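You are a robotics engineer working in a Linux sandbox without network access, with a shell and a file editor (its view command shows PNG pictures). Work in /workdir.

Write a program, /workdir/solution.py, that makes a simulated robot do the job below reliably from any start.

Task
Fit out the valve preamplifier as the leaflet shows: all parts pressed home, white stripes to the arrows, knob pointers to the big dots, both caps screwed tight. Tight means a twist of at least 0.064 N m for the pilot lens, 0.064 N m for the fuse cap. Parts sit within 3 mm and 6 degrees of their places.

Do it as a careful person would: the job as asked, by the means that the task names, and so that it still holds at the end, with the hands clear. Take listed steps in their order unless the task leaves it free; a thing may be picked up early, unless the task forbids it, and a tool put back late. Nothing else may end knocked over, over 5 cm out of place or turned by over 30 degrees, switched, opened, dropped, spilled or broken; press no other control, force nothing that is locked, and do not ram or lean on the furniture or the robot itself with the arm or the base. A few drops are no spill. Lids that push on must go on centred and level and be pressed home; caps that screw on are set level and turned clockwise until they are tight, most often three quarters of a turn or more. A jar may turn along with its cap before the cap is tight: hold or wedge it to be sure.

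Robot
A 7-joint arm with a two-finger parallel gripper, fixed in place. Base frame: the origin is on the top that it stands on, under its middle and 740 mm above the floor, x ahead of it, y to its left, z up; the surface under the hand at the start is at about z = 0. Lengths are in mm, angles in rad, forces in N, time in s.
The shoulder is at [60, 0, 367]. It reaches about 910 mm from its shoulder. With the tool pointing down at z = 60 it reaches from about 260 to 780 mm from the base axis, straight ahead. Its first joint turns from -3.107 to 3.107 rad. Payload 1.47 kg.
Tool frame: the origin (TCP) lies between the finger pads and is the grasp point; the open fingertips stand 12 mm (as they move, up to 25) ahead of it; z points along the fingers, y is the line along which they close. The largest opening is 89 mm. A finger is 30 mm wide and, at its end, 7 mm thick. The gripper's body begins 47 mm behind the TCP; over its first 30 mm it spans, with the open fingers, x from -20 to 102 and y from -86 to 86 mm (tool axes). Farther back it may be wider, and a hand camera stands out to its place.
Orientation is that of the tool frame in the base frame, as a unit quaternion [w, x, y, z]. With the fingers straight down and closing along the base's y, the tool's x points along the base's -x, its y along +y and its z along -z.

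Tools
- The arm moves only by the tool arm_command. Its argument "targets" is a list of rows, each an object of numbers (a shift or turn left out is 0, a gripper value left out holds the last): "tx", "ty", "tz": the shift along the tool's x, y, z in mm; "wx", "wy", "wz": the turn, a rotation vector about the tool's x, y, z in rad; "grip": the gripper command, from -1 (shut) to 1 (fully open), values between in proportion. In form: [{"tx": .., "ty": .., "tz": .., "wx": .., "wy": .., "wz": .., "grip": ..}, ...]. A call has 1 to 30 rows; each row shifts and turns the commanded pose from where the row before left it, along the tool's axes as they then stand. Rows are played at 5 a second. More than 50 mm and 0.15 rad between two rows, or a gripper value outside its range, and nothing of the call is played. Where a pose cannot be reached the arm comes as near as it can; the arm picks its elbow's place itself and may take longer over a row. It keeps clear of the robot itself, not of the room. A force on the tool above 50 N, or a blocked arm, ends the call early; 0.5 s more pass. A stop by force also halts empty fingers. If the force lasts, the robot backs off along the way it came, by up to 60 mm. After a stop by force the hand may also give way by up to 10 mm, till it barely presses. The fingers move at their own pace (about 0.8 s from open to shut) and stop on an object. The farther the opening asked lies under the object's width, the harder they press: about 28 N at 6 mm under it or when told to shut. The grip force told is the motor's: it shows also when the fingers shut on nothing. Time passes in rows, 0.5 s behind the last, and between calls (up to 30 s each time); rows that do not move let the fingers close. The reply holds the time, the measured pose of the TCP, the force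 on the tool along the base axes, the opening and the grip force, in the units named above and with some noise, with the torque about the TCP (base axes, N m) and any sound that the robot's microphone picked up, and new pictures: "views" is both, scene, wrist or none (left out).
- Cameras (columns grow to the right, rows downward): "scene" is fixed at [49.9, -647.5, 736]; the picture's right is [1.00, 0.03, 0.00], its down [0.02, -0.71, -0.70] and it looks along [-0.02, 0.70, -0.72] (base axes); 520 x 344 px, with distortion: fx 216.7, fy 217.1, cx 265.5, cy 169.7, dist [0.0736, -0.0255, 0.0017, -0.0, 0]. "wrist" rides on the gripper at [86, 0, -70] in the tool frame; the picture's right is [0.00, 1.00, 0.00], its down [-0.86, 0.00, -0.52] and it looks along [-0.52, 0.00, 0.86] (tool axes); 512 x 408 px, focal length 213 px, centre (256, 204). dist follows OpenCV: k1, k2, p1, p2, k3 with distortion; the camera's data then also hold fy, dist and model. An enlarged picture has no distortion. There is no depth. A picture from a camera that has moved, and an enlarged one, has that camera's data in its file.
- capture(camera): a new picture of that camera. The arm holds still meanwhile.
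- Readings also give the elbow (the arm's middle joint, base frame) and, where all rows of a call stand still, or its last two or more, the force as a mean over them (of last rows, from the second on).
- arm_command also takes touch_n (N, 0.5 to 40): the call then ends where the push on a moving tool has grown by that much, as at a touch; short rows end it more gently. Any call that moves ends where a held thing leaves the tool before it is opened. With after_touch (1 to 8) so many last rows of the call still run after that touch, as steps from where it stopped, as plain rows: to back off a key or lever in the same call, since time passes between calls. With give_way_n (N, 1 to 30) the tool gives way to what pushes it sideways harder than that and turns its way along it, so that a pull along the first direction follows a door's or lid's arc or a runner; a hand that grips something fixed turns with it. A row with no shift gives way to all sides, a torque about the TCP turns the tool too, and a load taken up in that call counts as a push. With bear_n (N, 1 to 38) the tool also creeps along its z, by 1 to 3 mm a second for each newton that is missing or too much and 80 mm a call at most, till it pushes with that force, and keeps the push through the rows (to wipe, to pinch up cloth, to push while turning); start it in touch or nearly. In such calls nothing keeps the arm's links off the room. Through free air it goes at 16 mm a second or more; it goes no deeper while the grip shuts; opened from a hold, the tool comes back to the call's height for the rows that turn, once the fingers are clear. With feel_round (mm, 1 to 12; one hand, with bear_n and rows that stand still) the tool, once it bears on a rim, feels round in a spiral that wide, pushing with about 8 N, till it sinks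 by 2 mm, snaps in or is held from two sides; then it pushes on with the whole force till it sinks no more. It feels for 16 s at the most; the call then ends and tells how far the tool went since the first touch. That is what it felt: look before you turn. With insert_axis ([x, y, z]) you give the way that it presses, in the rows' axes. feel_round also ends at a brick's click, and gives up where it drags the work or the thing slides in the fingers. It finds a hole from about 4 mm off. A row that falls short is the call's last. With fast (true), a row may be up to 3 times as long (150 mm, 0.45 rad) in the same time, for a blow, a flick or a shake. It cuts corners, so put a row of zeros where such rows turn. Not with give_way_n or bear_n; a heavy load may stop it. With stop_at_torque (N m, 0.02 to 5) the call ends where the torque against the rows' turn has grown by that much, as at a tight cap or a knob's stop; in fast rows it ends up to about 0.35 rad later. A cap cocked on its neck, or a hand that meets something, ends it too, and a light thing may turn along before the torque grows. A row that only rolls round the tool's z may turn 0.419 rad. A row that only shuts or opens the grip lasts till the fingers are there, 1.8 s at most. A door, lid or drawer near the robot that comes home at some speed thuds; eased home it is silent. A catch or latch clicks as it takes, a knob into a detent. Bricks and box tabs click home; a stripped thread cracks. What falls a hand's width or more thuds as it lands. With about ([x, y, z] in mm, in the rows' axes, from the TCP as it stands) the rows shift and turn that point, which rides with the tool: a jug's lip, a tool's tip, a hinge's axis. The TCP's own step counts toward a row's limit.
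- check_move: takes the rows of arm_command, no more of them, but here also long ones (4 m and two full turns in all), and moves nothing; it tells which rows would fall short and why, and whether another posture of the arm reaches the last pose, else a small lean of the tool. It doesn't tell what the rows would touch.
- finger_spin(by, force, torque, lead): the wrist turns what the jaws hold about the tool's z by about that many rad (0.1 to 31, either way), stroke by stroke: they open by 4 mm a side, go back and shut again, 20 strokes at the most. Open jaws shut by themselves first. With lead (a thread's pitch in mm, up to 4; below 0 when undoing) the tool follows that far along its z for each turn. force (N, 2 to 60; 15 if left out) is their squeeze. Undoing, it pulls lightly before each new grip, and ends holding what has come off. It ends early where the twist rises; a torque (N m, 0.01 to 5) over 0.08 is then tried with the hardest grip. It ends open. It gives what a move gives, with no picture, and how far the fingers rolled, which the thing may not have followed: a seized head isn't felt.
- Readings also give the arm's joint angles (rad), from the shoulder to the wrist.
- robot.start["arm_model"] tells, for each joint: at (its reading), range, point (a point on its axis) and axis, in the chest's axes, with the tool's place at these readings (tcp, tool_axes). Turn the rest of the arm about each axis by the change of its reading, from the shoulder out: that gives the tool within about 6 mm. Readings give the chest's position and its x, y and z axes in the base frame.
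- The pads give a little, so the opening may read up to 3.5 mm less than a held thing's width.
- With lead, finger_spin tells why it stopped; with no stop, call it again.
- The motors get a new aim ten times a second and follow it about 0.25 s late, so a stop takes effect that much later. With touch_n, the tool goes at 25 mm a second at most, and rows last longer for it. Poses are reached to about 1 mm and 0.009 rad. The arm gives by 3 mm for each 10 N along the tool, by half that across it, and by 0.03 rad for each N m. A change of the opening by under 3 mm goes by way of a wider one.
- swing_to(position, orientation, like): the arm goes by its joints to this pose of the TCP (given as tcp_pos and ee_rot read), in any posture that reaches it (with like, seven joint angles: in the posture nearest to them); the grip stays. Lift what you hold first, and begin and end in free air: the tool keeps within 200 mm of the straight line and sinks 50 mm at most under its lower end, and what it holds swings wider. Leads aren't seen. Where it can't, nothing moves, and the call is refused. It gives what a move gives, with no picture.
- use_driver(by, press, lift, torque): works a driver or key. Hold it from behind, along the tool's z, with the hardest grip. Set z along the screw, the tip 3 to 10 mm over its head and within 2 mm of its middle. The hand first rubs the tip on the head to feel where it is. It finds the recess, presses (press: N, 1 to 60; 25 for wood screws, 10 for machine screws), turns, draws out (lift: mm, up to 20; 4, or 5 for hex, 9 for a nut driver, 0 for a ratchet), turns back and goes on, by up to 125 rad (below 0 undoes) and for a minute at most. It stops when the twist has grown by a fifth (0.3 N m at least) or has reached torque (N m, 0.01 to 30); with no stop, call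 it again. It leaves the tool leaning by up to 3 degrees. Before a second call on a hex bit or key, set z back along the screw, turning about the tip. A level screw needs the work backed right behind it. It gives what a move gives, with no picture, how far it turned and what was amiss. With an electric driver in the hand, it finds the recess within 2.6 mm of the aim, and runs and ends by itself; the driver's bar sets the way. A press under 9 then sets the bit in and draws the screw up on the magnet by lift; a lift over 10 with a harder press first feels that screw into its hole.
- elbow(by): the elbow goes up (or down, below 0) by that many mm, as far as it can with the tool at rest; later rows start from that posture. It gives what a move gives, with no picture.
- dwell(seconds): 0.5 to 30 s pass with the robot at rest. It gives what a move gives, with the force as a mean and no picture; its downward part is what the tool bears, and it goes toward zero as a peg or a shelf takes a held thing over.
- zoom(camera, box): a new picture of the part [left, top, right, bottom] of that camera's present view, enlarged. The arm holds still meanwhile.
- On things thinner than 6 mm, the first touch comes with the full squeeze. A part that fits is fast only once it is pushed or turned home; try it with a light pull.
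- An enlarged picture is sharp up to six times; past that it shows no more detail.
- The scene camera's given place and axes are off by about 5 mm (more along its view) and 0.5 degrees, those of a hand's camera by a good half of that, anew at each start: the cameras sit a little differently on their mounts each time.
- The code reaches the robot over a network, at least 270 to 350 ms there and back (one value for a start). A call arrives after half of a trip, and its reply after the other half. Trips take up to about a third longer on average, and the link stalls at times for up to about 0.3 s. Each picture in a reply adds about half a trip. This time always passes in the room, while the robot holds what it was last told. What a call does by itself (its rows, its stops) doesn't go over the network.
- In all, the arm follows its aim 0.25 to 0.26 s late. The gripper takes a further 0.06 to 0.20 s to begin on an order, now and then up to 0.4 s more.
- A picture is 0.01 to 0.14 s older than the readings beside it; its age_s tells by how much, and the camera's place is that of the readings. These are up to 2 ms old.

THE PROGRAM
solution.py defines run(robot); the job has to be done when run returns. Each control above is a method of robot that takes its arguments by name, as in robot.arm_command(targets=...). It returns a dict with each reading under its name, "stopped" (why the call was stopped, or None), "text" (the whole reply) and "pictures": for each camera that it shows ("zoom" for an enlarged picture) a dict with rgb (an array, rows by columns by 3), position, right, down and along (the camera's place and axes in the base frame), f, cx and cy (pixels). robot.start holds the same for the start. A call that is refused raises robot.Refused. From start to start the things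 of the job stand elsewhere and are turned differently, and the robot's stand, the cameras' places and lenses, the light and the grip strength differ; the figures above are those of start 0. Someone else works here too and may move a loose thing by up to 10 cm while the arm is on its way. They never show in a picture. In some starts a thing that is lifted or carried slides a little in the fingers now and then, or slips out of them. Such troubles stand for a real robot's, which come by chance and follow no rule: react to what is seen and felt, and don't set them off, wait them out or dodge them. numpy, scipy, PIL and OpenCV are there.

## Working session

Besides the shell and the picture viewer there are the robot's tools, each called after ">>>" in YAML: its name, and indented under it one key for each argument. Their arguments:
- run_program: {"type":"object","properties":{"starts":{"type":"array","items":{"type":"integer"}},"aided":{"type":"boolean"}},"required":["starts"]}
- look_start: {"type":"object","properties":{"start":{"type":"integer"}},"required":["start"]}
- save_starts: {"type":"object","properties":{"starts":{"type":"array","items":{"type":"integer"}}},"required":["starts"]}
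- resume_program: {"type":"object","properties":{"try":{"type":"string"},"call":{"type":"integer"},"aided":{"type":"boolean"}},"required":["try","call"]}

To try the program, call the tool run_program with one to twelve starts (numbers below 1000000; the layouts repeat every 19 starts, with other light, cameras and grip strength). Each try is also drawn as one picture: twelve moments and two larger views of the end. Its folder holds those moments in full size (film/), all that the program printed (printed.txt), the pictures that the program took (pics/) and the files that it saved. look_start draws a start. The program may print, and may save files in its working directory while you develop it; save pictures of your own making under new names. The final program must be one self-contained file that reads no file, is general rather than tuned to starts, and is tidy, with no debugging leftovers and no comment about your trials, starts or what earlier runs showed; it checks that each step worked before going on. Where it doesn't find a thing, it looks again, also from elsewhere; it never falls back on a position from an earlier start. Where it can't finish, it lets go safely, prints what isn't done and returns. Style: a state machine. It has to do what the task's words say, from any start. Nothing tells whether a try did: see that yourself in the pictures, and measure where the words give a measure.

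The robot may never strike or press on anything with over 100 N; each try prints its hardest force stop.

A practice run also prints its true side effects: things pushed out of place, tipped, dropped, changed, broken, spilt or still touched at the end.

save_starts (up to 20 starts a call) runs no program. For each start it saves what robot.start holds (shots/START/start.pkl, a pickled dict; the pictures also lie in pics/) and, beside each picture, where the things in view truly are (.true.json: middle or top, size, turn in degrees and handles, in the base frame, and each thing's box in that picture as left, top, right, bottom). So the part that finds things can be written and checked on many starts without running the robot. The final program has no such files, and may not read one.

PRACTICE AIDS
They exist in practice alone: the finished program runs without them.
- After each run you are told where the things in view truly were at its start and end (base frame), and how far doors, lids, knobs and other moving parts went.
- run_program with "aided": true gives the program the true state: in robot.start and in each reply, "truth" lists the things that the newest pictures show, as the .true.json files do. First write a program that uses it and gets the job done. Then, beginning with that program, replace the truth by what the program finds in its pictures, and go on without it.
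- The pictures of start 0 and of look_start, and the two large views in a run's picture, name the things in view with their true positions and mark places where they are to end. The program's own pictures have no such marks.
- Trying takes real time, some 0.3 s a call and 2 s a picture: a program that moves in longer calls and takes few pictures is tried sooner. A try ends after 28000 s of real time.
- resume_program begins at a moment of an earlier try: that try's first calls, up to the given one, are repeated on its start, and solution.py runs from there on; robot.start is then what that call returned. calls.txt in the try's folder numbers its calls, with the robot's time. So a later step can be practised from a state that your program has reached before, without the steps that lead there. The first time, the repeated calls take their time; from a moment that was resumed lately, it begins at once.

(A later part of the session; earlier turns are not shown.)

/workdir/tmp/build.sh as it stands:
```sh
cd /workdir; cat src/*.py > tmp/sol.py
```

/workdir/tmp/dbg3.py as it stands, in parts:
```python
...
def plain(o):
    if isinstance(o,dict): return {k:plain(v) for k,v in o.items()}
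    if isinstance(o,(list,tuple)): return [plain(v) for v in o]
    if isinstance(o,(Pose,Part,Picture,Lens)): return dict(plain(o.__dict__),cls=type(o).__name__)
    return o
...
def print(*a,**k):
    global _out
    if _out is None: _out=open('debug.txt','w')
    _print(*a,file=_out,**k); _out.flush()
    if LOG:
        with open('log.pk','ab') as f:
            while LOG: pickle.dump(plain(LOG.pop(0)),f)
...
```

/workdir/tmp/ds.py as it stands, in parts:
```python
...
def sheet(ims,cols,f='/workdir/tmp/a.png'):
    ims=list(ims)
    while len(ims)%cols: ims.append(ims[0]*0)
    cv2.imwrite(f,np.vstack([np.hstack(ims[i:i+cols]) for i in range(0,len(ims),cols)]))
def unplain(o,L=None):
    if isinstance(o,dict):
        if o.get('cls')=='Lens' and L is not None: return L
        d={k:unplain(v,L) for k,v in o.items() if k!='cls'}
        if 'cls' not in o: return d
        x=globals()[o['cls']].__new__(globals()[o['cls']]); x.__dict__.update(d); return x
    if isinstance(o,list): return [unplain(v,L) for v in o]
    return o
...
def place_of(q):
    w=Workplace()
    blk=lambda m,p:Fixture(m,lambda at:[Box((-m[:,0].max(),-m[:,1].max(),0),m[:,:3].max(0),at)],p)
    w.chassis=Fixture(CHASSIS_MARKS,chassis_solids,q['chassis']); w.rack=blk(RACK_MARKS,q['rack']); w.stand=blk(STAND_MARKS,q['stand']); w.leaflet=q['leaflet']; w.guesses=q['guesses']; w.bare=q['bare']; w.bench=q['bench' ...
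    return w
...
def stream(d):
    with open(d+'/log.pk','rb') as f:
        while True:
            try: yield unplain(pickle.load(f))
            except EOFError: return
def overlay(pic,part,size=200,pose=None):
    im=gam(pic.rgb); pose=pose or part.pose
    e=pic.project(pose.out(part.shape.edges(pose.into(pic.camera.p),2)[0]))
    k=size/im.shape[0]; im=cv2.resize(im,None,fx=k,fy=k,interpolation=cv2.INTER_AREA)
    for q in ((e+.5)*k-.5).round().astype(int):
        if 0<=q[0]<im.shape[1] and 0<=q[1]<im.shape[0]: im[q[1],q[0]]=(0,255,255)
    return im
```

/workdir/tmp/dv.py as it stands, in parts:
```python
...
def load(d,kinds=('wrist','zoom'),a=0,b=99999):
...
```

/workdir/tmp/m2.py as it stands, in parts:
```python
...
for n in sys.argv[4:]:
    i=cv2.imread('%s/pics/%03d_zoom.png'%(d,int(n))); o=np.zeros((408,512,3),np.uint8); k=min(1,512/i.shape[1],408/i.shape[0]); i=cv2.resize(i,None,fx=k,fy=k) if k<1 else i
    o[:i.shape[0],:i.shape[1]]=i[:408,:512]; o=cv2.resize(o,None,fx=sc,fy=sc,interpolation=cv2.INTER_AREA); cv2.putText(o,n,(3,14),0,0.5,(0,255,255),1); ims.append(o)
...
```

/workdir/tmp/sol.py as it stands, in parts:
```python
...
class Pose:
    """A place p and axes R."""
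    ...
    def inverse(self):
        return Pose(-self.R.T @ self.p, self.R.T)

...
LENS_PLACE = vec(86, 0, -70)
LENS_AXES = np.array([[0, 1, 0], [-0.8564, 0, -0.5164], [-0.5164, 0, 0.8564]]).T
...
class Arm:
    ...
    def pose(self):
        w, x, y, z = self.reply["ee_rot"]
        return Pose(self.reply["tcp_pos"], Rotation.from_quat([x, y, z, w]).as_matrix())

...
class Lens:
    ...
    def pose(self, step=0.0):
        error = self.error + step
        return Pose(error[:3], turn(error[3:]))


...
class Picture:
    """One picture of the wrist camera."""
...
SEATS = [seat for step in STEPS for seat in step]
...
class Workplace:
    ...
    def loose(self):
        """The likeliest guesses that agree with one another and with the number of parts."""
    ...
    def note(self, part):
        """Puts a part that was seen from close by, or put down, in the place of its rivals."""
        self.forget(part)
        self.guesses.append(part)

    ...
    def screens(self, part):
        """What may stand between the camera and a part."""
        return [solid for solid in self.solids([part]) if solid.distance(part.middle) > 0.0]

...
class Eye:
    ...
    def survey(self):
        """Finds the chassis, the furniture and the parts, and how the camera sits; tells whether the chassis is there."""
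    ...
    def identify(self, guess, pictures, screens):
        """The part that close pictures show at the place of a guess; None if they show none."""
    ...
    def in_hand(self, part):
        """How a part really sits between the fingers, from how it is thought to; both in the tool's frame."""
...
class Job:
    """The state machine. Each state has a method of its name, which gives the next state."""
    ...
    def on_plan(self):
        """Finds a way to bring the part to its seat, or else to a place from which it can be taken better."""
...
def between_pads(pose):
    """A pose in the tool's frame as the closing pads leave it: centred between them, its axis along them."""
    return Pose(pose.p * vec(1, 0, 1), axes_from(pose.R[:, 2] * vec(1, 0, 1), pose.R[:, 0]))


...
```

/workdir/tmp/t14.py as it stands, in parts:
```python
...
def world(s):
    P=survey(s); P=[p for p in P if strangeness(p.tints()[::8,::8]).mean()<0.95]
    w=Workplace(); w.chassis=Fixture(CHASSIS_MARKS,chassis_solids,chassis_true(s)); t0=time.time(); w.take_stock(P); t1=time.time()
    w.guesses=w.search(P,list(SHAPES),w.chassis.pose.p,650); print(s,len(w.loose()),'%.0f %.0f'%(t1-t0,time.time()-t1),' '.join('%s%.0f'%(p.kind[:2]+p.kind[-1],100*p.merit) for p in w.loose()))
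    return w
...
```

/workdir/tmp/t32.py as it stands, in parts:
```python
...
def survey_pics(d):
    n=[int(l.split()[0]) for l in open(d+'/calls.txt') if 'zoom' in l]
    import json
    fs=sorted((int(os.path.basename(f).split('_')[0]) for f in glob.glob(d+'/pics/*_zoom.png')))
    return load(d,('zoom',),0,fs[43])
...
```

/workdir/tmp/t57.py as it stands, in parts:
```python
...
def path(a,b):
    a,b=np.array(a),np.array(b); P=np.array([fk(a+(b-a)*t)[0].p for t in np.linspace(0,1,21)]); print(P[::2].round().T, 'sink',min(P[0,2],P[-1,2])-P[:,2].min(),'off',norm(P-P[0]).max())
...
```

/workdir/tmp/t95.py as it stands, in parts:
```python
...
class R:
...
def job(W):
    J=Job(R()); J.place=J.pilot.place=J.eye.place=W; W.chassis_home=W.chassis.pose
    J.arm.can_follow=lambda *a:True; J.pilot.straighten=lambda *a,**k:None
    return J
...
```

View /workdir/tmp/b.png

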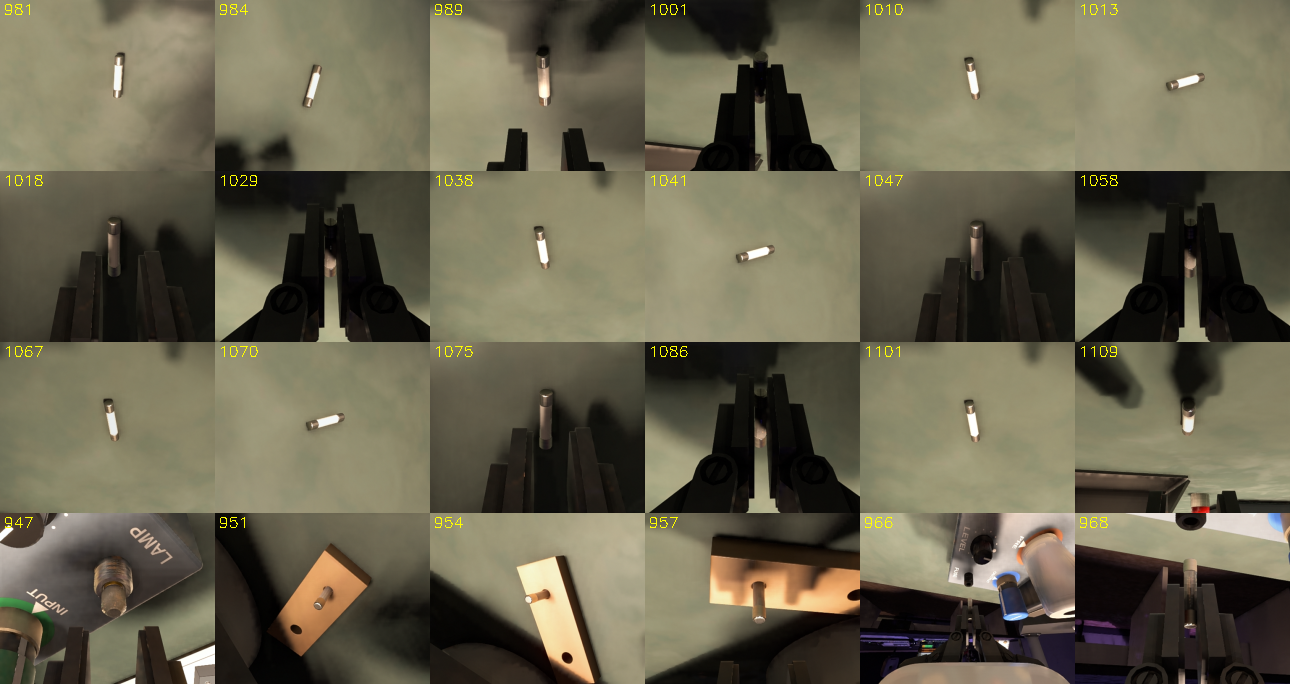

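View /workdir/tmp/a.png

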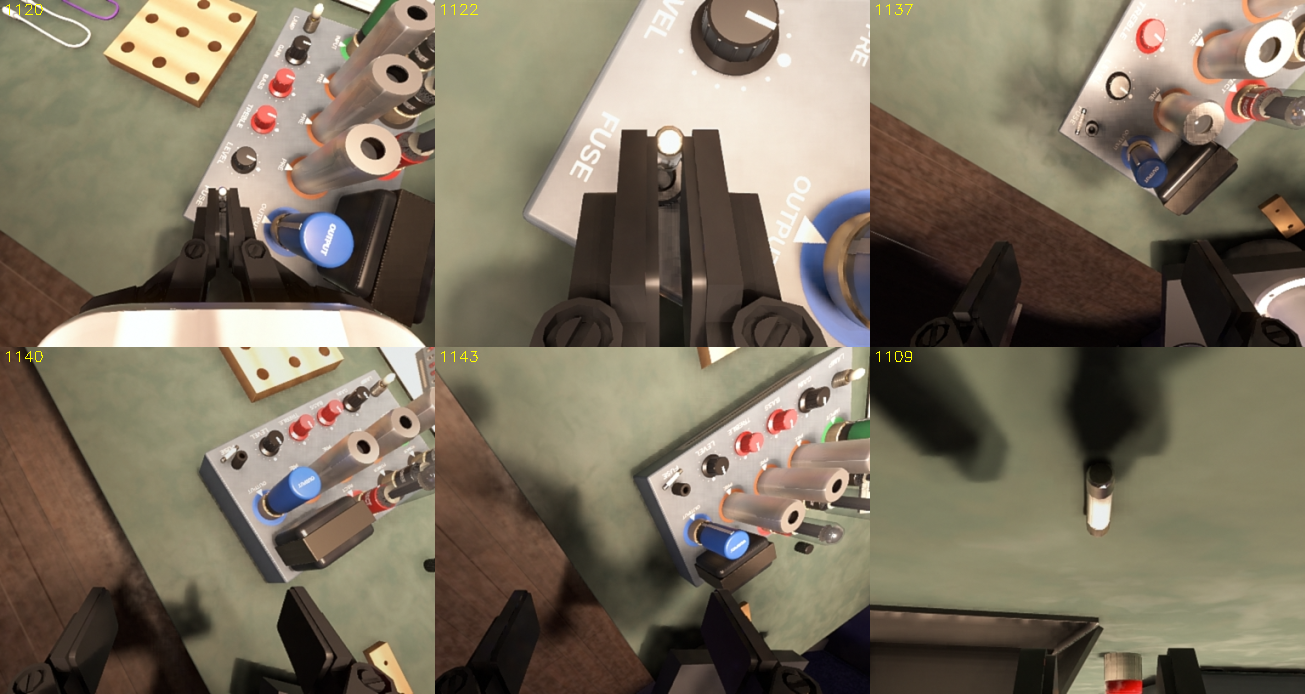

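```bash
cd /workdir; cat src/20_vision.py; cat tmp/t95.py | head -30; cat tmp/ds.py
```

```text
# ------------------------------------------------------------------ pictures

# Each paint's tint and its spread: red and blue against green, and brightness, all as logarithms.
PAINTS = {
    "black": ((0.08, -0.04, -1.3), (0.14, 0.15, 0.75)), "smoke": ((0.09, 0.08, -0.2), (0.08, 0.09, 0.7)),
    "gloss": ((0.12, 0.06, -0.1), (0.11, 0.12, 1.0)), "steel": ((0.02, 0.16, 0.7), (0.12, 0.12, 0.6)),
    "red": ((1.15, -0.15, -0.7), (0.45, 0.22, 1.0)), "pink": ((0.6, 0.06, 0.2), (0.55, 0.16, 0.8)),
    "brown": ((0.47, -0.29, -0.65), (0.16, 0.17, 0.6)), "brass": ((0.16, -0.68, -0.9), (0.12, 0.27, 0.7)),
    "green": ((-0.52, -0.33, -0.3), (0.24, 0.2, 1.0)), "blue": ((-0.27, 0.55, -0.2), (0.22, 0.2, 1.0)),
    "cream": ((0.04, 0.04, 0.6), (0.13, 0.16, 0.5)), "mirror": ((0.05, -0.08, -0.4), (0.2, 0.2, 0.9)),
    "ebony": ((0.14, -0.06, -1.0), (0.18, 0.2, 0.9)), "wood": ((0.25, -0.3, 0.6), (0.2, 0.22, 0.6)),
    "glass": ((0.2, -0.15, -0.1), (0.3, 0.3, 1.0)),
}
MIRRORS = ("mirror", "glass")


class Lens:
    """How the wrist camera really sits on its mount, and the tint that it gives the bench."""

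    def __init__(self):
        self.error = np.zeros(6)
        self.bench_tint = vec(-0.05, -0.25)

    def pose(self, step=0.0):
        error = self.error + step
        return Pose(error[:3], turn(error[3:]))


def pick(image, pixels):
    """The image's values at these pixel places."""
    flat = np.clip(pixels.reshape(-1, 2), -9, 30000).astype(np.float32)
    count = len(flat)
    flat = np.concatenate([flat, np.zeros((1024 - count % 1024, 2), np.float32)]).reshape(-1, 1024, 2)
    values = cv2.remap(image, flat, None, cv2.INTER_LINEAR, borderMode=cv2.BORDER_REPLICATE)
    return values.reshape((-1,) + image.shape[2:])[:count].reshape(pixels.shape[:-1] + image.shape[2:])


def blurred(image, sigma):
    return cv2.GaussianBlur(image, (0, 0), sigma)


class Picture:
    """One picture of the wrist camera."""

    def __init__(self, data, lens, opening):
        self.rgb = np.ascontiguousarray(data["rgb"])
        self.lens = lens
        axes = np.column_stack([data["right"], data["down"], data["along"]])
        self.told = Pose(data["position"], Rotation.from_matrix(axes).as_matrix())
        self.f = float(data["f"])
        self.middle = vec(data["cx"], data["cy"]) - 0.5
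        self.size = vec(*self.rgb.shape[1::-1])
        self.opening = opening

    def reduced(self, point, scale):
        """A copy with at most so many pixels to the mm at this point."""
        share, copied = min(scale / self.scale(point), 1.0), copy(self)
        copied.rgb = cv2.resize(self.rgb, None, fx=share, fy=share, interpolation=cv2.INTER_AREA)
        copied.f, copied.middle = self.f * share, (self.middle + 0.5) * share - 0.5
        copied.size = vec(*copied.rgb.shape[1::-1])
        return copied

    @property
    def camera(self):
        return self.told @ self.lens.pose()

    @property
    def matrix(self):
        """Takes a way from the camera to its pixel, in homogeneous form."""
        return np.array([[self.f, 0, self.middle[0]], [0, self.f, self.middle[1]], [0, 0, 1]]) @ self.camera.R.T

    def flatten(self, local):
        return self.f * local[..., :2] / np.maximum(local[..., 2:], 1e-3) + self.middle

    def project(self, points):
        return self.flatten(self.camera.into(points))

    def normals(self, points, tangents):
        """Where these edge points show, and the edges' normals in the picture."""
        pixels = self.project(points)
        along = unit(self.project(points + 0.05 * tangents) - pixels)
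        return pixels, along[..., ::-1] * vec(1, -1)

    def scale(self, points):
        """Pixels to the mm at these points."""
        return self.f / np.maximum(self.camera.into(points)[..., 2], 1.0)

    def inside(self, pixels, margin=1.0):
        return np.all((pixels >= margin) & (pixels <= self.size - 1 - margin), -1)

    def free(self):
        """1 where the hand leaves the view free, 0 where it does not and along the border."""
        mask = np.zeros(self.rgb.shape[:2], np.float32)
        mask[2:-2, 2:-2] = 1
        camera = Pose(LENS_PLACE, LENS_AXES) @ self.lens.pose()
        for solid in finger_solids(self.opening) + [PALM]:
            corners = camera.into(solid.skin(999))
            corners = np.clip(self.flatten(corners[corners[:, 2] > 5]), -9999, 9999)
            cv2.fillConvexPoly(mask, cv2.convexHull(np.round(corners).astype(np.int32)), 0)
        return mask

    def tones(self, blur=0.8):
        """The picture on a scale on which a step counts alike in light and in shade."""
        return blurred(np.log(self.rgb.astype(np.float32) + 12), blur)

    def edges(self, spread):
        """Sharp edges as vectors of twice their normal's angle, spread over so many pixels."""
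        tones = self.tones()
        tones -= blurred(tones, 4)
        dx, dy = (cv2.Sobel(tones, cv2.CV_32F, *order, scale=1 / 8) for order in ((1, 0), (0, 1)))
        thin = cv2.Canny((1000 * dx).astype(np.int16), (1000 * dy).astype(np.int16), 8, 14, L2gradient=True) > 0
        xx, xy, yy = (cv2.transform(product, np.ones((1, 3))) for product in (dx * dx, dx * dy, dy * dy))
        weight = thin * self.free() / (xx + yy + 0.04 ** 2)
        field = blurred(cv2.merge([(xx - yy) * weight, 2 * xy * weight]), spread) * np.float32(2.5 * spread)
        return field / np.maximum(np.hypot(field[..., :1], field[..., 1:]), 1)

    def tints(self):
        """Red and blue against green, counted from the bench's tint, and brightness against the surroundings."""
        red, green, blue = cv2.split(blurred(np.log(self.rgb.astype(np.float32) + 4), 0.7))
        light = (red + green + blue) / 3
        around = cv2.medianBlur(cv2.resize(40 * light, (64, 51), interpolation=cv2.INTER_AREA).astype(np.uint8), 21)
        around = cv2.resize(around.astype(np.float32) / 40, light.shape[::-1])
        bench_red, bench_blue = self.lens.bench_tint.astype(np.float32)
        return cv2.merge([red - green - bench_red, blue - green - bench_blue, light - around])


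def likeness(tints, paint):
    tint, width = np.float32(PAINTS[paint])
    return np.exp(-0.5 * cv2.transform(((tints - tint) / width) ** 2, np.ones((1, 3))))


def strangeness(tints):
    """Near 1 where a tint is not that of the bench, lit or in shade."""
    red, blue, light = cv2.split(tints)
    off = (red / np.where(red < 0, 0.12, 0.06)) ** 2 + (blue / 0.07) ** 2 + (np.maximum(np.abs(light) - 0.8, 0) / 0.3) ** 2
    return (1 - np.exp(-0.5 * off)).astype(np.float32)


def nearest_edges(tones, pixels, normals, reach):
    """How far along its normal each pixel place is from a strong edge, and that edge's strength."""
    steps = np.arange(-np.ceil(reach) - 1, np.ceil(reach) + 1.01, 0.5)
    along = normals[:, ::-1] * vec(-1, 1)
    line = pixels[:, None] + steps[None, :, None] * normals[:, None]
    profile = sum(pick(tones, line + k * along[:, None]) for k in (-1.5, 0, 1.5)) / 3
    slope = norm(profile[:, 2:] - profile[:, :-2])
    steps = steps[1:-1]
    before, here, after = slope[:, :-2], slope[:, 1:-1], slope[:, 2:]
    peaks = np.where((here >= before) & (here > after), here, 0)
    best = np.argmax(np.sqrt(np.minimum(peaks, 0.25)) * np.exp(-0.5 * (1.5 * steps[1:-1] / reach) ** 2), 1)
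    rows = np.arange(len(pixels))
    a, b, c = before[rows, best], here[rows, best], after[rows, best]
    offsets = steps[1:-1][best] + 0.25 * np.clip((a - c) / np.minimum(a - 2 * b + c, -1e-6), -1, 1)
    return offsets, peaks[rows, best]


def fit(edges_of, pose, pictures, slack, reaches, screens=(), mount_too=False):
    """Lays a model's edges on those in the pictures.

    edges_of(eye) gives points and tangents in the model's frame; slack tells how far each of the six
    parts of the pose may be off; reaches, how many mm to search in each round. It gives the pose and
    the share of the edges that met one in a picture. With mount_too, the camera's mount is fitted too.
    """
    start, lens = pose, pictures[0].lens
    slack = np.r_[slack, (8, 8, 8, 0.01, 0.01, 0.01) if mount_too else np.zeros(6)] + 1e-7
    views = [(picture, picture.tones(), picture.free()) for picture in pictures]
    share = 0.0
    for reach in reaches:
        slopes, misses, weights, widths = [], [], [], []
        for picture, tones, free in views:
            camera = picture.camera
            points, tangents = edges_of(pose.into(camera.p))
            points, tangents = pose.out(points), tangents @ pose.R.T
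            pixels, normals = picture.normals(points, tangents)
            seen = (pick(free, pixels) > 0.99) & ~hidden(points, camera.p, screens)
            if seen.sum() < 6:
                continue
            points, pixels, normals = points[seen], pixels[seen], normals[seen]
            scale = np.median(picture.scale(points))
            width = max(reach * scale, 2.0)
            offsets, strengths = nearest_edges(tones, pixels, normals, width)
            local = camera.into(points)
            pull = np.c_[normals, -np.sum(normals * local[:, :2], 1) / local[:, 2]] * picture.f / local[:, 2:]
            push = pull @ camera.R.T
            slopes.append(np.c_[push, np.cross(points - pose.p, push), -pull, -np.cross(local, pull)])
            misses.append(offsets)
            weights.append(strengths ** 2 / (strengths ** 2 + 0.05 ** 2) / (0.5 + (0.3 * scale) ** 2))
            widths.append(np.c_[np.full(len(offsets), width), strengths])
        if not slopes:
            return pose, 0.0
        slopes, misses, weights, widths = map(np.concatenate, (slopes, misses, weights, widths))
        drift = np.r_[pose.p - start.p, rotvec_of(pose.R @ start.R.T), lens.error if mount_too else np.zeros(6)]
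        step = np.zeros(12)
        for _ in range(5):
            trust = 0.1 * weights / (1 + (3 * (misses - slopes @ step) / widths[:, 0]) ** 2) ** 2
            step = np.linalg.solve(slopes.T @ (trust[:, None] * slopes) + np.diag(slack ** -2.0),
                                   slopes.T @ (trust * misses) - drift / slack ** 2)
        pose = pose.nudged(step[:6])
        lens.error = lens.error + step[6:] * mount_too
        share = np.mean((np.abs(misses - slopes @ step) < widths[:, 0] / 2) & (widths[:, 1] > 0.04))
    return pose, share
import sys; sys.path.insert(0,'tmp')
from ds import *
import sol; sol.print=lambda *a,**k:None; sol.LOG=[]; sol.off_truth=lambda p:0; sol.TRUTH=[0]; sol.world_of=lambda w:None
class R:
    start=pickle.load(open('shots/0/start.pkl','rb')); Refused=KeyError
def job(W):
    J=Job(R()); J.place=J.pilot.place=J.eye.place=W; W.chassis_home=W.chassis.pose
    J.arm.can_follow=lambda *a:True; J.pilot.straighten=lambda *a,**k:None
    return J
def carry_ok(J,plan):
    pil=J.pilot; rel=pil.relief(); load=(plan.put.inverse()@plan.goal).out(J.part.shape.skin()); pts=np.r_[hand_points(round(plan.width)),load]
    a=plan.take.shifted(30*way_out(plan.take.R)); b=pil.hover(plan.put.shifted(Z*(plan.target.depth+25)),pts,rel)
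    if needs_flip(b.p,b.R): return 'flip'
    rest=J.arm.pose_at(posture(PLAIN,np.clip(bearing(a.p),-1.5,1.5),np.clip(wrist_parts(a.p,a.R)[0],2,4.3)))
    return bool(pil.route(a,b,pts,rel)),bool(pil.route(a,rest,pts,rel)),bool(pil.route(rest,b,pts,rel)),joint_room(a.p,a.R),joint_room(b.p,b.R)
if __name__=='__main__':
    W=cached(27); J=job(W)
    v=[p for p in W.loose() if norm(p.middle-vec(167,209,18))<9][0]
    W.guesses=[p for p in W.loose() if p is v or p.kind not in('pre valve','power valve','rectifier')]; W.fitted=SEATS[:5]
    for marked,ang in ((False,0),(True,0),(True,.5),(True,-.5)):
        J.part=replace(v,pose=Pose(v.pose.p,axes_from(v.axis,Z)),marked=marked,sure=True).turned(ang); W.note(J.part); J.seat=SEATS[5]
        print(marked,ang,J.on_plan()); p=J.plan
        if p: print('  %.1f'%p.cost,bool(p.target.seat),p.put.p,p.put.R[:,2],p.take.R[:,2],carry_ok(J,p))
import sys; sys.path.insert(0,'/workdir/tmp')
from dv import load, truth
from sol import *
import pickle,glob,time,os
np.set_printoptions(precision=2,suppress=True,legacy='1.25',linewidth=200)
def rundir(s): return glob.glob(f'/workdir/runs/01[34]_start{s}')[0]
def survey(s,cal=True):
    L=Lens(); f=f'/workdir/tmp/cal{s}.pk'
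    if cal and os.path.exists(f): d=pickle.load(open(f,'rb')); L.error=d['error']; L.bench_tint=d.get('table_tint',d.get('bench_tint'))
    return [Picture(p,L,88.8) for p in load(rundir(s),('zoom',))]
def things(s):
    T={}
    for t in truth(s)+pickle.load(open(rundir(s)+'/truth.pk','rb')): T[(t['name'],tuple(np.round(np.array(t['centre'])/1)))]=t
    out=[]
    for t in T.values():
        if not any(o['name']==t['name'] and norm(np.subtract(o['centre'],t['centre']))<8 for o in out): out.append(t)
    return out
def chassis_true(s):
    t=[t for t in things(s) if 'chassis' in t['name']][0]; return upright([*t['centre'][:2],0],t['yaw']*DEG)
def gam(i,g=.6): return np.ascontiguousarray((255*(i[:,:,::-1]/255.)**g).astype(np.uint8))
NAMES={'tall glass valve':['power valve'],'rectifier glass valve':['rectifier'],'short glass valve':['pre valve'],'valve shield':['shield'],'input transformer':['input transformer'],'output transformer':['output transformer'],'pointer knob':['black knob','red knob'],'pilot bulb':['bulb'],'cartridge fuse':['fuse'],'pilot lens':['lens'],'fuse cap':['fuse cap']}
def crop(part,P,k=0,size=110,scr=(),draw=True):
    m=part.middle; V=[p for p in P if p.inside(p.project(m),15) and not hidden(m,p.camera.p,scr)]
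    if not V: return np.zeros((size,size,3),np.uint8)
    V.sort(key=lambda p:-p.scale(m)); p=V[min(k,len(V)-1)]; u=p.project(m); h=p.scale(m)*max(part.shape.height*.65,25); z=size/2/h
    M=np.array([[z,0,size/2-z*u[0]],[0,z,size/2-z*u[1]]]); im=gam(cv2.warpAffine(p.rgb,M,(size,size),flags=cv2.INTER_CUBIC))
    if draw:
        e=p.project(part.pose.out(part.shape.edges(part.pose.into(p.camera.p),3)[0]))@M[:,:2].T+M[:,2]
        for q in e.round().astype(int):
            if 0<=q[0]<size and 0<=q[1]<size: im[q[1],q[0]]=(0,255,255)
    return im
def label(im,t):
    cv2.putText(im,t,(1,10),0,.36,(0,0,0),3); cv2.putText(im,t,(1,10),0,.36,(255,255,255),1); return im
def sheet(ims,cols,f='/workdir/tmp/a.png'):
    ims=list(ims)
    while len(ims)%cols: ims.append(ims[0]*0)
    cv2.imwrite(f,np.vstack([np.hstack(ims[i:i+cols]) for i in range(0,len(ims),cols)]))
def unplain(o,L=None):
    if isinstance(o,dict):
        if o.get('cls')=='Lens' and L is not None: return L
        d={k:unplain(v,L) for k,v in o.items() if k!='cls'}
        if 'cls' not in o: return d
        x=globals()[o['cls']].__new__(globals()[o['cls']]); x.__dict__.update(d); return x
    if isinstance(o,list): return [unplain(v,L) for v in o]
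    return o
def logof(d):
    o=pickle.load(open(d+'/log.pk','rb')); g=unplain(o,unplain(o['lens'])); w=Workplace(); q=g['place']
    blk=lambda m,p:Fixture(m,lambda at:[Box((-m[:,0].max(),-m[:,1].max(),0),m[:,:3].max(0),at)],p)
    w.chassis=Fixture(CHASSIS_MARKS,chassis_solids,q['chassis']); w.rack=blk(RACK_MARKS,q['rack']); w.stand=blk(STAND_MARKS,q['stand']); w.leaflet=q['leaflet']; w.guesses=q['guesses']; w.bare=q['bare']; w.bench=q['bench']; w.chart=Chart(q['chassis'].p,720,4.0)
    return g,w
def plain(o):
    if isinstance(o,dict): return {k:plain(v) for k,v in o.items()}
    if isinstance(o,(list,tuple)): return [plain(v) for v in o]
    if isinstance(o,(Pose,Part,Picture,Lens)): return dict(plain(o.__dict__),cls=type(o).__name__)
    return o
def place_of(q):
    w=Workplace()
    blk=lambda m,p:Fixture(m,lambda at:[Box((-m[:,0].max(),-m[:,1].max(),0),m[:,:3].max(0),at)],p)
    w.chassis=Fixture(CHASSIS_MARKS,chassis_solids,q['chassis']); w.rack=blk(RACK_MARKS,q['rack']); w.stand=blk(STAND_MARKS,q['stand']); w.leaflet=q['leaflet']; w.guesses=q['guesses']; w.bare=q['bare']; w.bench=q['bench']; w.chart=Chart(q['chassis'].p,720,4.0)
    return w
def cached(s): return place_of(unplain(pickle.load(open(f'/workdir/tmp/world{s}.pk','rb'))))
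def stream(d):
    with open(d+'/log.pk','rb') as f:
        while True:
            try: yield unplain(pickle.load(f))
            except EOFError: return
def overlay(pic,part,size=200,pose=None):
    im=gam(pic.rgb); pose=pose or part.pose
    e=pic.project(pose.out(part.shape.edges(pose.into(pic.camera.p),2)[0]))
    k=size/im.shape[0]; im=cv2.resize(im,None,fx=k,fy=k,interpolation=cv2.INTER_AREA)
    for q in ((e+.5)*k-.5).round().astype(int):
        if 0<=q[0]<im.shape[1] and 0<=q[1]<im.shape[0]: im[q[1],q[0]]=(0,255,255)
    return im
```

```bash
cd /workdir; cat src/15_solids.py; sed -n 95,211p src/10_arm.py
```

```text
# -------------------------------------------------------------------- solids

class Box:
    def __init__(self, low, high, pose=Pose()):
        self.half = np.abs(np.subtract(high, low)) / 2
        self.pose = pose @ Pose(np.add(low, high) / 2)
        self.bound = norm(self.half)

    def distance(self, points):
        over = np.abs(self.pose.into(points)) - self.half
        return norm(np.maximum(over, 0)) + np.minimum(over.max(-1), 0)

    def entry(self, eye, rays):
        """How many times its length each ray from the eye goes before it enters; infinite where it misses."""
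        start, ways = local_rays(self.pose, eye, rays)
        return first_inside([((-half - at) / way, (half - at) / way) for half, at, way in zip(self.half, start, ways)])

    def skin(self, spacing):
        """Points all over its faces."""
        lines = [np.linspace(-h, h, int(np.ceil(2 * h / spacing)) + 1) for h in self.half]
        grid = np.stack(np.meshgrid(*lines), -1).reshape(-1, 3)
        return self.pose.out(grid[np.any(np.abs(grid) > self.half - 1e-6, -1)])


class Cylinder:
    def __init__(self, radius, low, high, pose=Pose()):
        self.radius, self.half = radius, (high - low) / 2
        self.pose = pose @ Pose(Z * (low + high) / 2)
        self.bound = np.hypot(radius, self.half)

    def distance(self, points):
        local = self.pose.into(points)
        out, up = np.hypot(local[..., 0], local[..., 1]) - self.radius, np.abs(local[..., 2]) - self.half
        return np.hypot(np.maximum(out, 0), np.maximum(up, 0)) + np.minimum(np.maximum(out, up), 0)

    def entry(self, eye, rays):
        (x, y, z), (dx, dy, dz) = local_rays(self.pose, eye, rays)
        flat = dx * dx + dy * dy
        nearest = -(x * dx + y * dy) / flat
        half = np.sqrt(np.maximum(nearest ** 2 - (x * x + y * y - (self.radius - 0.3) ** 2) / flat, 0))
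        return first_inside([(nearest - half, nearest + half), ((-self.half - z) / dz, (self.half - z) / dz)])

    def skin(self, spacing):
        around = level(np.linspace(0, 2 * np.pi, int(2 * np.pi * self.radius / spacing) + 4, endpoint=False))
        heights = np.linspace(-self.half, self.half, int(2 * self.half / spacing) + 2)
        return self.pose.out((self.radius * around + heights[:, None, None] * Z).reshape(-1, 3))


def local_rays(pose, eye, rays):
    return np.moveaxis(pose.into(eye), -1, 0), np.moveaxis(rays @ pose.R, -1, 0) + 1e-9


def first_inside(spans):
    first = np.max([np.minimum(*span) for span in spans], 0)
    return np.where((first > 0) & (first < np.min([np.maximum(*span) for span in spans], 0)), first, np.inf)


def first_entry(eye, rays, solids):
    return np.min([solid.entry(eye, rays) for solid in solids] + [np.full(rays.shape[:-1], np.inf)], 0)


def hidden(points, eye, solids):
    return first_entry(eye, points - eye, solids) < 0.996


def fingertip(opening):
    """How far the fingertips stand ahead of the TCP."""
    return np.sqrt(55 ** 2 - (opening / 2 - 9) ** 2) - 29.9


def finger_solids(opening):
    tip, gap = fingertip(opening), opening / 2
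    pieces = [(16, 0, 7, 0, 39), (8, 7, 14, 8, 45), (14, 0, 18, 39, 56), (12, 0, 32, 52, 70), (7, 15, 48, 61, 92)]
    return [Box((-wide, side * (gap + inner), tip - back), (wide, side * (gap + outer), tip - front))
            for wide, inner, outer, front, back in pieces for side in (-1, 1)]


PALM = Box((-26, -50, -80), (26, 50, -44))
CAMERA_BODY = Box((-15, -15, -15), (15, 15, 15), Pose((90, 0, -78), LENS_AXES))
HAND_BODY = [PALM, CAMERA_BODY, Box((-36, -53, -150), (36, 53, -80)), Box((-59, -20, -120), (-33, 20, -75)),
             Box((34, -8, -126), (80, 8, -84)), Cylinder(58, -300, -150)]


@lru_cache(None)
def hand_points(*openings):
    """Points all over the hand, with the fingers at each of these openings."""
    fingers = [solid.skin(8 if k < 4 else 15) for opening in openings for k, solid in enumerate(finger_solids(opening))]
    return np.concatenate(fingers + [solid.skin(15 if solid.bound < 70 else 26) for solid in HAND_BODY])


def meets_robot(p, R):
    """Whether the robot keeps the hand from these poses; it always reckons with the fingers wide open."""
    points = np.concatenate([solid.skin(16) for solid in finger_solids(FULL_OPENING)[:6]])
    meets = BASE_PLATE.distance(p) < 70
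    meets[meets] = BASE_PLATE.distance(p[meets, None] + points @ R[meets].transpose(0, 2, 1)).min(1) < 0
    return meets


def arm_room(p, R, solids):
    """How far the wrist, and the forearm that joins it from one side, surely stay from these solids and the bench."""
    wrist, forearm, offset, _ = links(p, R)
    aside = np.cross(R[..., 2], offset)
    spine = np.stack([wrist - back * forearm + out * aside for back, out in ((0, 0), (0, 60), (70, 50), (140, 25), (210, 0))])
    room = spine[..., 2].copy()
    for solid in solids:
        near = norm(spine - solid.pose.p) < solid.bound + 90
        room[near] = np.minimum(room[near], solid.distance(spine[near]))
    return np.where(meets_robot(p, R), 0, np.where(needs_flip(p, R), np.inf, room.min(0) - 55))


class Relief:
    """How high things stand on a square of the bench, with several margins round them and up to headroom above."""

    def __init__(self, solids, middle, half, cell, margins, headroom=np.inf):
        self.corner, self.cell, self.margins = np.float32([middle[0] - half, middle[1] - half]), cell, margins
        self.count, self.tall = int(2 * half / cell), [solid for solid in solids if solid.pose.p[2] + solid.bound > 75]
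        heights = np.zeros((self.count, self.count), np.float32)
        for skin in sorted((solid.skin(999 if isinstance(solid, Box) else 8) for solid in solids), key=lambda skin: skin[:, 2].max()):
            corners = np.round(16 * ((skin[:, :2] - self.corner) / cell - 0.5)).astype(np.int32)
            cv2.fillConvexPoly(heights, cv2.convexHull(corners), float(skin[:, 2].max()), shift=4)
        discs = [cv2.getStructuringElement(cv2.MORPH_ELLIPSE, (2 * int(margin / cell) + 1,) * 2) for margin in margins]
        self.layers = [(cv2.dilate(heights, disc) + min(margin, headroom)).ravel() for disc, margin in zip(discs, margins)]

    def cells(self, x, y):
        column, row = (np.clip((along - corner) / self.cell, 0, self.count - 1).astype(np.int32) for along, corner in zip((x, y), self.corner))
        return row * self.count + column

    def height(self, points):
        return self.layers[0][self.cells(points[..., 0], points[..., 1])]

    def clearance(self, points, p, R):
        """For each pose, the widest margin that the arm and all these points of the tool keep; 0 where they keep none."""
        found = np.zeros(len(p))
        for some in np.array_split(np.arange(len(p)), len(p) // 200 + 1):
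            x, y, z = (np.float32(R[some]) @ np.float32(points.T) + np.float32(p[some, :, None])).transpose(1, 0, 2)
            cells = self.cells(x, y)
            for layer, margin in zip(self.layers, self.margins):
                found[some[np.all(z > layer[cells], 1)]] = margin
        free = found > 0
        kept_by_arm = np.searchsorted(self.margins, arm_room(p[free], R[free], self.tall))
        found[free] = np.minimum(found[free], np.r_[0, self.margins][kept_by_arm])
        return found
    def __init__(self, robot):
        self.robot = robot
        self.reply, self.model = robot.start, robot.start["arm_model"]
        self.news = ""

    @property
    def pose(self):
        w, x, y, z = self.reply["ee_rot"]
        return Pose(self.reply["tcp_pos"], Rotation.from_quat([x, y, z, w]).as_matrix())

    @property
    def force(self):
        return np.array(self.reply["ft_force"], float)

    @property
    def width(self):
        return float(self.reply["width"])

    @property
    def joints(self):
        return np.array(self.reply["joint angles"], float)

    def pose_at(self, joints):
        """Where the tool is with these joint angles."""
        model, pose = self.model, Pose(SHOULDER * Z)
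        for angle, point, axis in zip(joints - model["at"], np.array(model["point"]), np.array(model["axis"])):
            pose = pose @ Pose(point, turn(axis * angle)) @ Pose(-point)
        return pose @ Pose(model["tcp"], np.transpose(model["tool_axes"]))

    def call(self, control, **arguments):
        """Works one of the robot's controls; tells whether nothing hindered it."""
        self.reply = getattr(self.robot, control)(**arguments)
        self.news += self.reply["text"]
        return not self.hindrance

    @property
    def hindrance(self):
        complaints = (words for words in ("out of reach", "leant on something") if words in self.reply["text"])
        return self.reply["stopped"] or next(complaints, None)

    def rows(self, poses, step=48.0, roll=0.148):
        """The rows that lead in straight legs through these poses."""
        rows, at = [], self.pose
        for goal in poses:
            shift, angle = at.gap(goal)
            count = max(int(np.ceil(max(shift / step, angle / roll))), 1)
            for here in [at.blend(goal, (k + 1) / count) for k in range(count)]:
                move = at.inverse() @ here
                rows.append(dict(zip(("tx", "ty", "tz", "wx", "wy", "wz"), map(float, np.r_[move.p, rotvec_of(move.R)]))))
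                at = here
        return rows

    def follow(self, poses, step=48.0, opening=None, **options):
        """Goes through these poses; tells whether nothing stopped it."""
        rows = self.rows(poses, step)
        if opening is not None:
            rows[0].update(self.grip_row(opening))
        return all(self.call("arm_command", targets=rows[first:first + 30], **options) for first in range(0, len(rows), 30))

    def shift(self, by, step=48.0, **options):
        return self.follow([self.pose.shifted(by)], step, **options)

    def swing(self, joints):
        """Goes through free air to these joint angles, if the robot finds a way."""
        pose = self.pose_at(joints)
        x, y, z, w = Rotation.from_matrix(pose.R).as_quat()
        with suppress(self.robot.Refused):
            self.call("swing_to", position=pose.p.tolist(), orientation=[w, x, y, z], like=joints.tolist())

    def course_to(self, joints):
        """The poses of the tool on the joints' direct way to these angles."""
        return [self.pose_at(via) for via in np.linspace(self.joints, joints, 25)[1:]]

    def close_in(self, goal, way, stations, step=8.0, **options):
        """Nears a pose from along this way, halting at these distances to put its course right."""
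        return all(self.follow([goal.shifted(way * distance)], step, **options) for distance in stations)

    def trim(self, goal, **options):
        """Takes out what the joints' friction has left of a miss across the upright."""
        for _ in range(5):
            print("", (self.pose.p - goal.p)[:2].round(1), end="")  # DEBUG
            if norm((self.pose.p - goal.p)[:2]) > 0.4 and not self.follow([self.pose.blend(goal, 0.7)], **options):
                return False
        return True

    def roll_back(self, axes):
        """Rolls the tool on the spot till it has these axes again."""
        angle = heading_of((self.pose.R.T @ axes)[:, 0])
        count = int(abs(angle) / 0.4) + 1
        return self.call("arm_command", targets=[{"wz": float(angle / count)}] * count)

    def ease_off(self):
        """Takes back the push that the arm's springiness holds."""
        for _ in range(5):
            if norm(self.force) > 3:
                self.shift(self.force * 0.25)

    def feel_for_hole(self, force):
        """Bears down on a rim with what is held, and feels round till that sinks in."""
        self.ease_off()
        self.call("arm_command", targets=[{}] * 3, bear_n=force, feel_round=4, insert_axis=(-Z @ self.pose.R).tolist())

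    @staticmethod
    def grip_row(opening):
        return {"grip": float(np.clip(2 * opening / FULL_OPENING - 1, -1, 1))}

    def grip(self, opening):
        self.call("arm_command", targets=[self.grip_row(opening)])

    def can_follow(self, opening, *legs):
        """Asks the robot whether, with this opening, it can go through these lists of poses one after the other."""
        some = [leg[k] for leg in legs for k in np.unique(np.linspace(len(leg) - 1, 0, 28 // len(legs)).round().astype(int))]
        rows = [{**row, **self.grip_row(opening)} for row in self.rows(some, 4000.0, 3.2)]
        try:
            return "every row is in reach" in self.robot.check_move(targets=rows)["text"]
        except self.robot.Refused:
            return len(legs) > 1 and self.can_follow(opening, *legs[:-1])
```

```bash
cd /workdir; cat > tmp/rp.py <<'E'
from t95 import *
import json
def pic(d,n,L,opening=88.8):
    j=json.load(open('%s/pics/%03d_zoom.json'%(d,n))); j['rgb']=cv2.imread('%s/pics/%03d_zoom.png'%(d,n))[:,:,::-1]
    return Picture(j,L,opening)
def numbers(d): return sorted(int(f.split('/')[-1].split('_')[0]) for f in glob.glob(d+'/pics/*_zoom.png'))
def tool_of(p): return p.told@Pose(LENS_PLACE,LENS_AXES).inverse()
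def replay(d):
    f=d+'/world.pk'
    if not os.path.exists(f):
        J=Job(R()); N=numbers(d); P=[pic(d,n,J.pilot.lens) for n in N[:44]]
        J.pilot.sweep=lambda r:P[:38]; it=iter(P[38:]); J.pilot.view=lambda *a,**k:next(it)
        J.eye.survey(); w=J.place
        pickle.dump(plain((dict(chassis=w.chassis.pose,rack=w.rack.pose,stand=w.stand.pose,leaflet=w.leaflet,guesses=w.guesses,bare=w.bare,bench=w.bench),J.pilot.lens)),open(f,'wb'))
    q,L=unplain(pickle.load(open(f,'rb'))); J=job(place_of(q)); J.pilot.lens=L
    return J,J.place,L
E
cat > tmp/u1.py <<'E'
from rp import *
d='runs/035_start323'; J,W,L=replay(d); print(L.error)
W.fitted=SEATS[:16]; J.seat=SEATS[16]
g=[p for p in W.loose() if p.kind=='fuse'][0]
P=[pic(d,n,L) for n in (951,954)]; sol.print=print
part=J.eye.identify(g,P,W.screens(g)); print(part.pose.p,part.axis)
J.part=replace(part,marked=True,sure=True); W.note(J.part); J.on_plan(); pl=J.plan
held=replace(J.part,pose=between_pads(pl.take.inverse()@J.part.pose)); print(held.pose.p,held.axis)
p=pic(d,968,L,6.0); tool=tool_of(p); print('tool',tool.p,tool.R[:,2], pl.put.p, pl.put.R[:,2]); p.told=tool.inverse()@p.told
J.eye.hand_picture=lambda part:p
type(J.arm).pose=property(lambda s:tool)
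seen=J.eye.in_hand(held); print(seen.pose.p,seen.axis)
sheet([overlay(p,held,500),overlay(p,seen,500)],2)
E
sh tmp/build.sh; time OMP_NUM_THREADS=1 python3 tmp/u1.py
```

```text
[-2.96  3.98 -1.27  0.   -0.    0.  ]
 identify fuse [185.  -2.  16.] 0.28: [('fuse', '0.29', '0.80'), ('fuse', '0.21', '0.80')]
[184.27  -2.11   0.  ] [0. 0. 1.]
 plan 1.0 seat slant 30 gap 7.0 w 6
[16.    0.   42.48] [-0.5   0.   -0.87]
tool [387.78 300.2  139.26] [-0.45  0.22 -0.87] [388.96 298.8  106.79] [-0.45  0.21 -0.87]
 in hand: 0.39/0.22 [-6.  3.  0.] share 0.33 SLID? 0.61 moved [-5.7 -0.  -3.7] 0.0 mark 0.0 0.00 0
[10.34 -0.01 38.77] [-0.5  -0.   -0.87]
real	0m32.104s
user	0m30.980s
sys	0m0.661s
```

View /workdir/tmp/a.png

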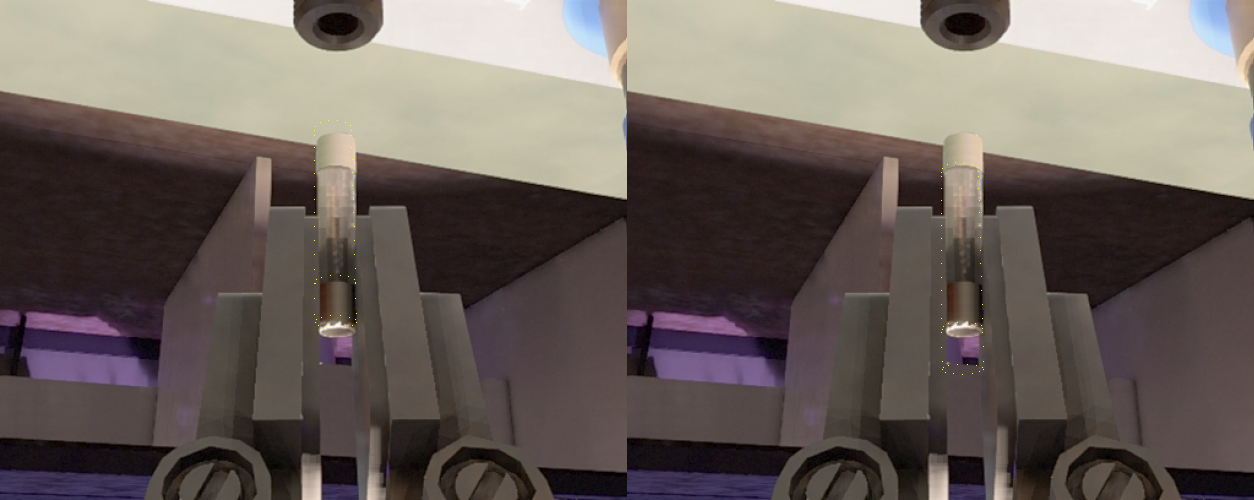

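```bash
cd /workdir; ls -d runs/0{26,27,28,29,30,31}_* | wc -l; ls -la runs/03[01]_*/log.pk | awk '{print $5/1e6,$9}' | tr '\n' ' '; cat tmp/x2.py; cat > tmp/u2.py <<'E'
from rp import *
out=[]
for d in sorted(glob.glob('runs/02[6-9]_*')+glob.glob('runs/03[01]_*')):
    if not os.path.exists(d+'/log.pk'): continue
    try:
        for e in stream(d):
            if e[0] in('hand','hover','nothing') and e[1].kind=='fuse': out.append(plain((d,e)))
    except Exception as x: print(d,x)
pickle.dump(out,open('tmp/fuses.pk','wb')); print(Counter(e[1][0] for e in out))
E
OMP_NUM_THREADS=1 python3 tmp/u2.py
```

```text
43
23.9338 runs/030_start211/log.pk 28.4723 runs/030_start214/log.pk 32.1043 runs/030_start218/log.pk 25.8272 runs/030_start220/log.pk 32.109 runs/030_start221/log.pk 36.5089 runs/030_start226/log.pk 117.42 runs/031_start247/log.pk 100.442 runs/031_start249/log.pk 95.4244 runs/031_start253/log.pk 101.07 runs/031_start254/log.pk 111.806 runs/031_start256/log.pk 107.974 runs/031_start258/log.pk 104.208 runs/031_start259/log.pk 97.304 runs/031_start262/log.pk 109.226 runs/031_start263/log.pk 112.401 runs/031_start264/log.pk 
import os
START=int(os.getcwd().split('start')[-1])
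LIMIT[:]=[3600,2600]
SMALL=[['gain knob','bulb','fuse','pilot lens','fuse cap'],['bass knob','fuse','bulb','fuse cap','pilot lens']][START%2]
Workplace.open_seats=lambda self:[s for s in SEATS if s not in self.fitted and s.name in SMALL]
hemmed_in_later=lambda place:[]
DROPPED=set(); _carry=Job.on_carry; RNG=np.random.default_rng(START)
def on_carry(self):
    if self.held.kind not in DROPPED:
        DROPPED.add(self.held.kind); arm=self.arm
        goal=self.pilot.hover(self.put_pose.shifted(Z*40),self.pilot.points(),self.pilot.relief())
        route=self.pilot.route(arm.pose,goal,self.pilot.points(),self.pilot.relief())
        if route:
            k=int(RNG.integers(1,max(len(route)-1,2))); arm.follow(route[:k])
            w=unit(vec(*RNG.normal(size=2),0))
            arm.follow([arm.pose.nudged(np.r_[Z*40,0.5*w])])
            rows=arm.rows([arm.pose.shifted(50*unit(vec(*RNG.normal(size=2),0)))],13.0); rows[0]['grip']=0.5
            arm.call('arm_command',targets=rows)
            print('DROP',self.held.kind,arm.pose.p.round())
            raise Trouble('dropped')
    return _carry(self)
Job.on_carry=on_carry
Counter({'hand': 29, 'hover': 15})
```

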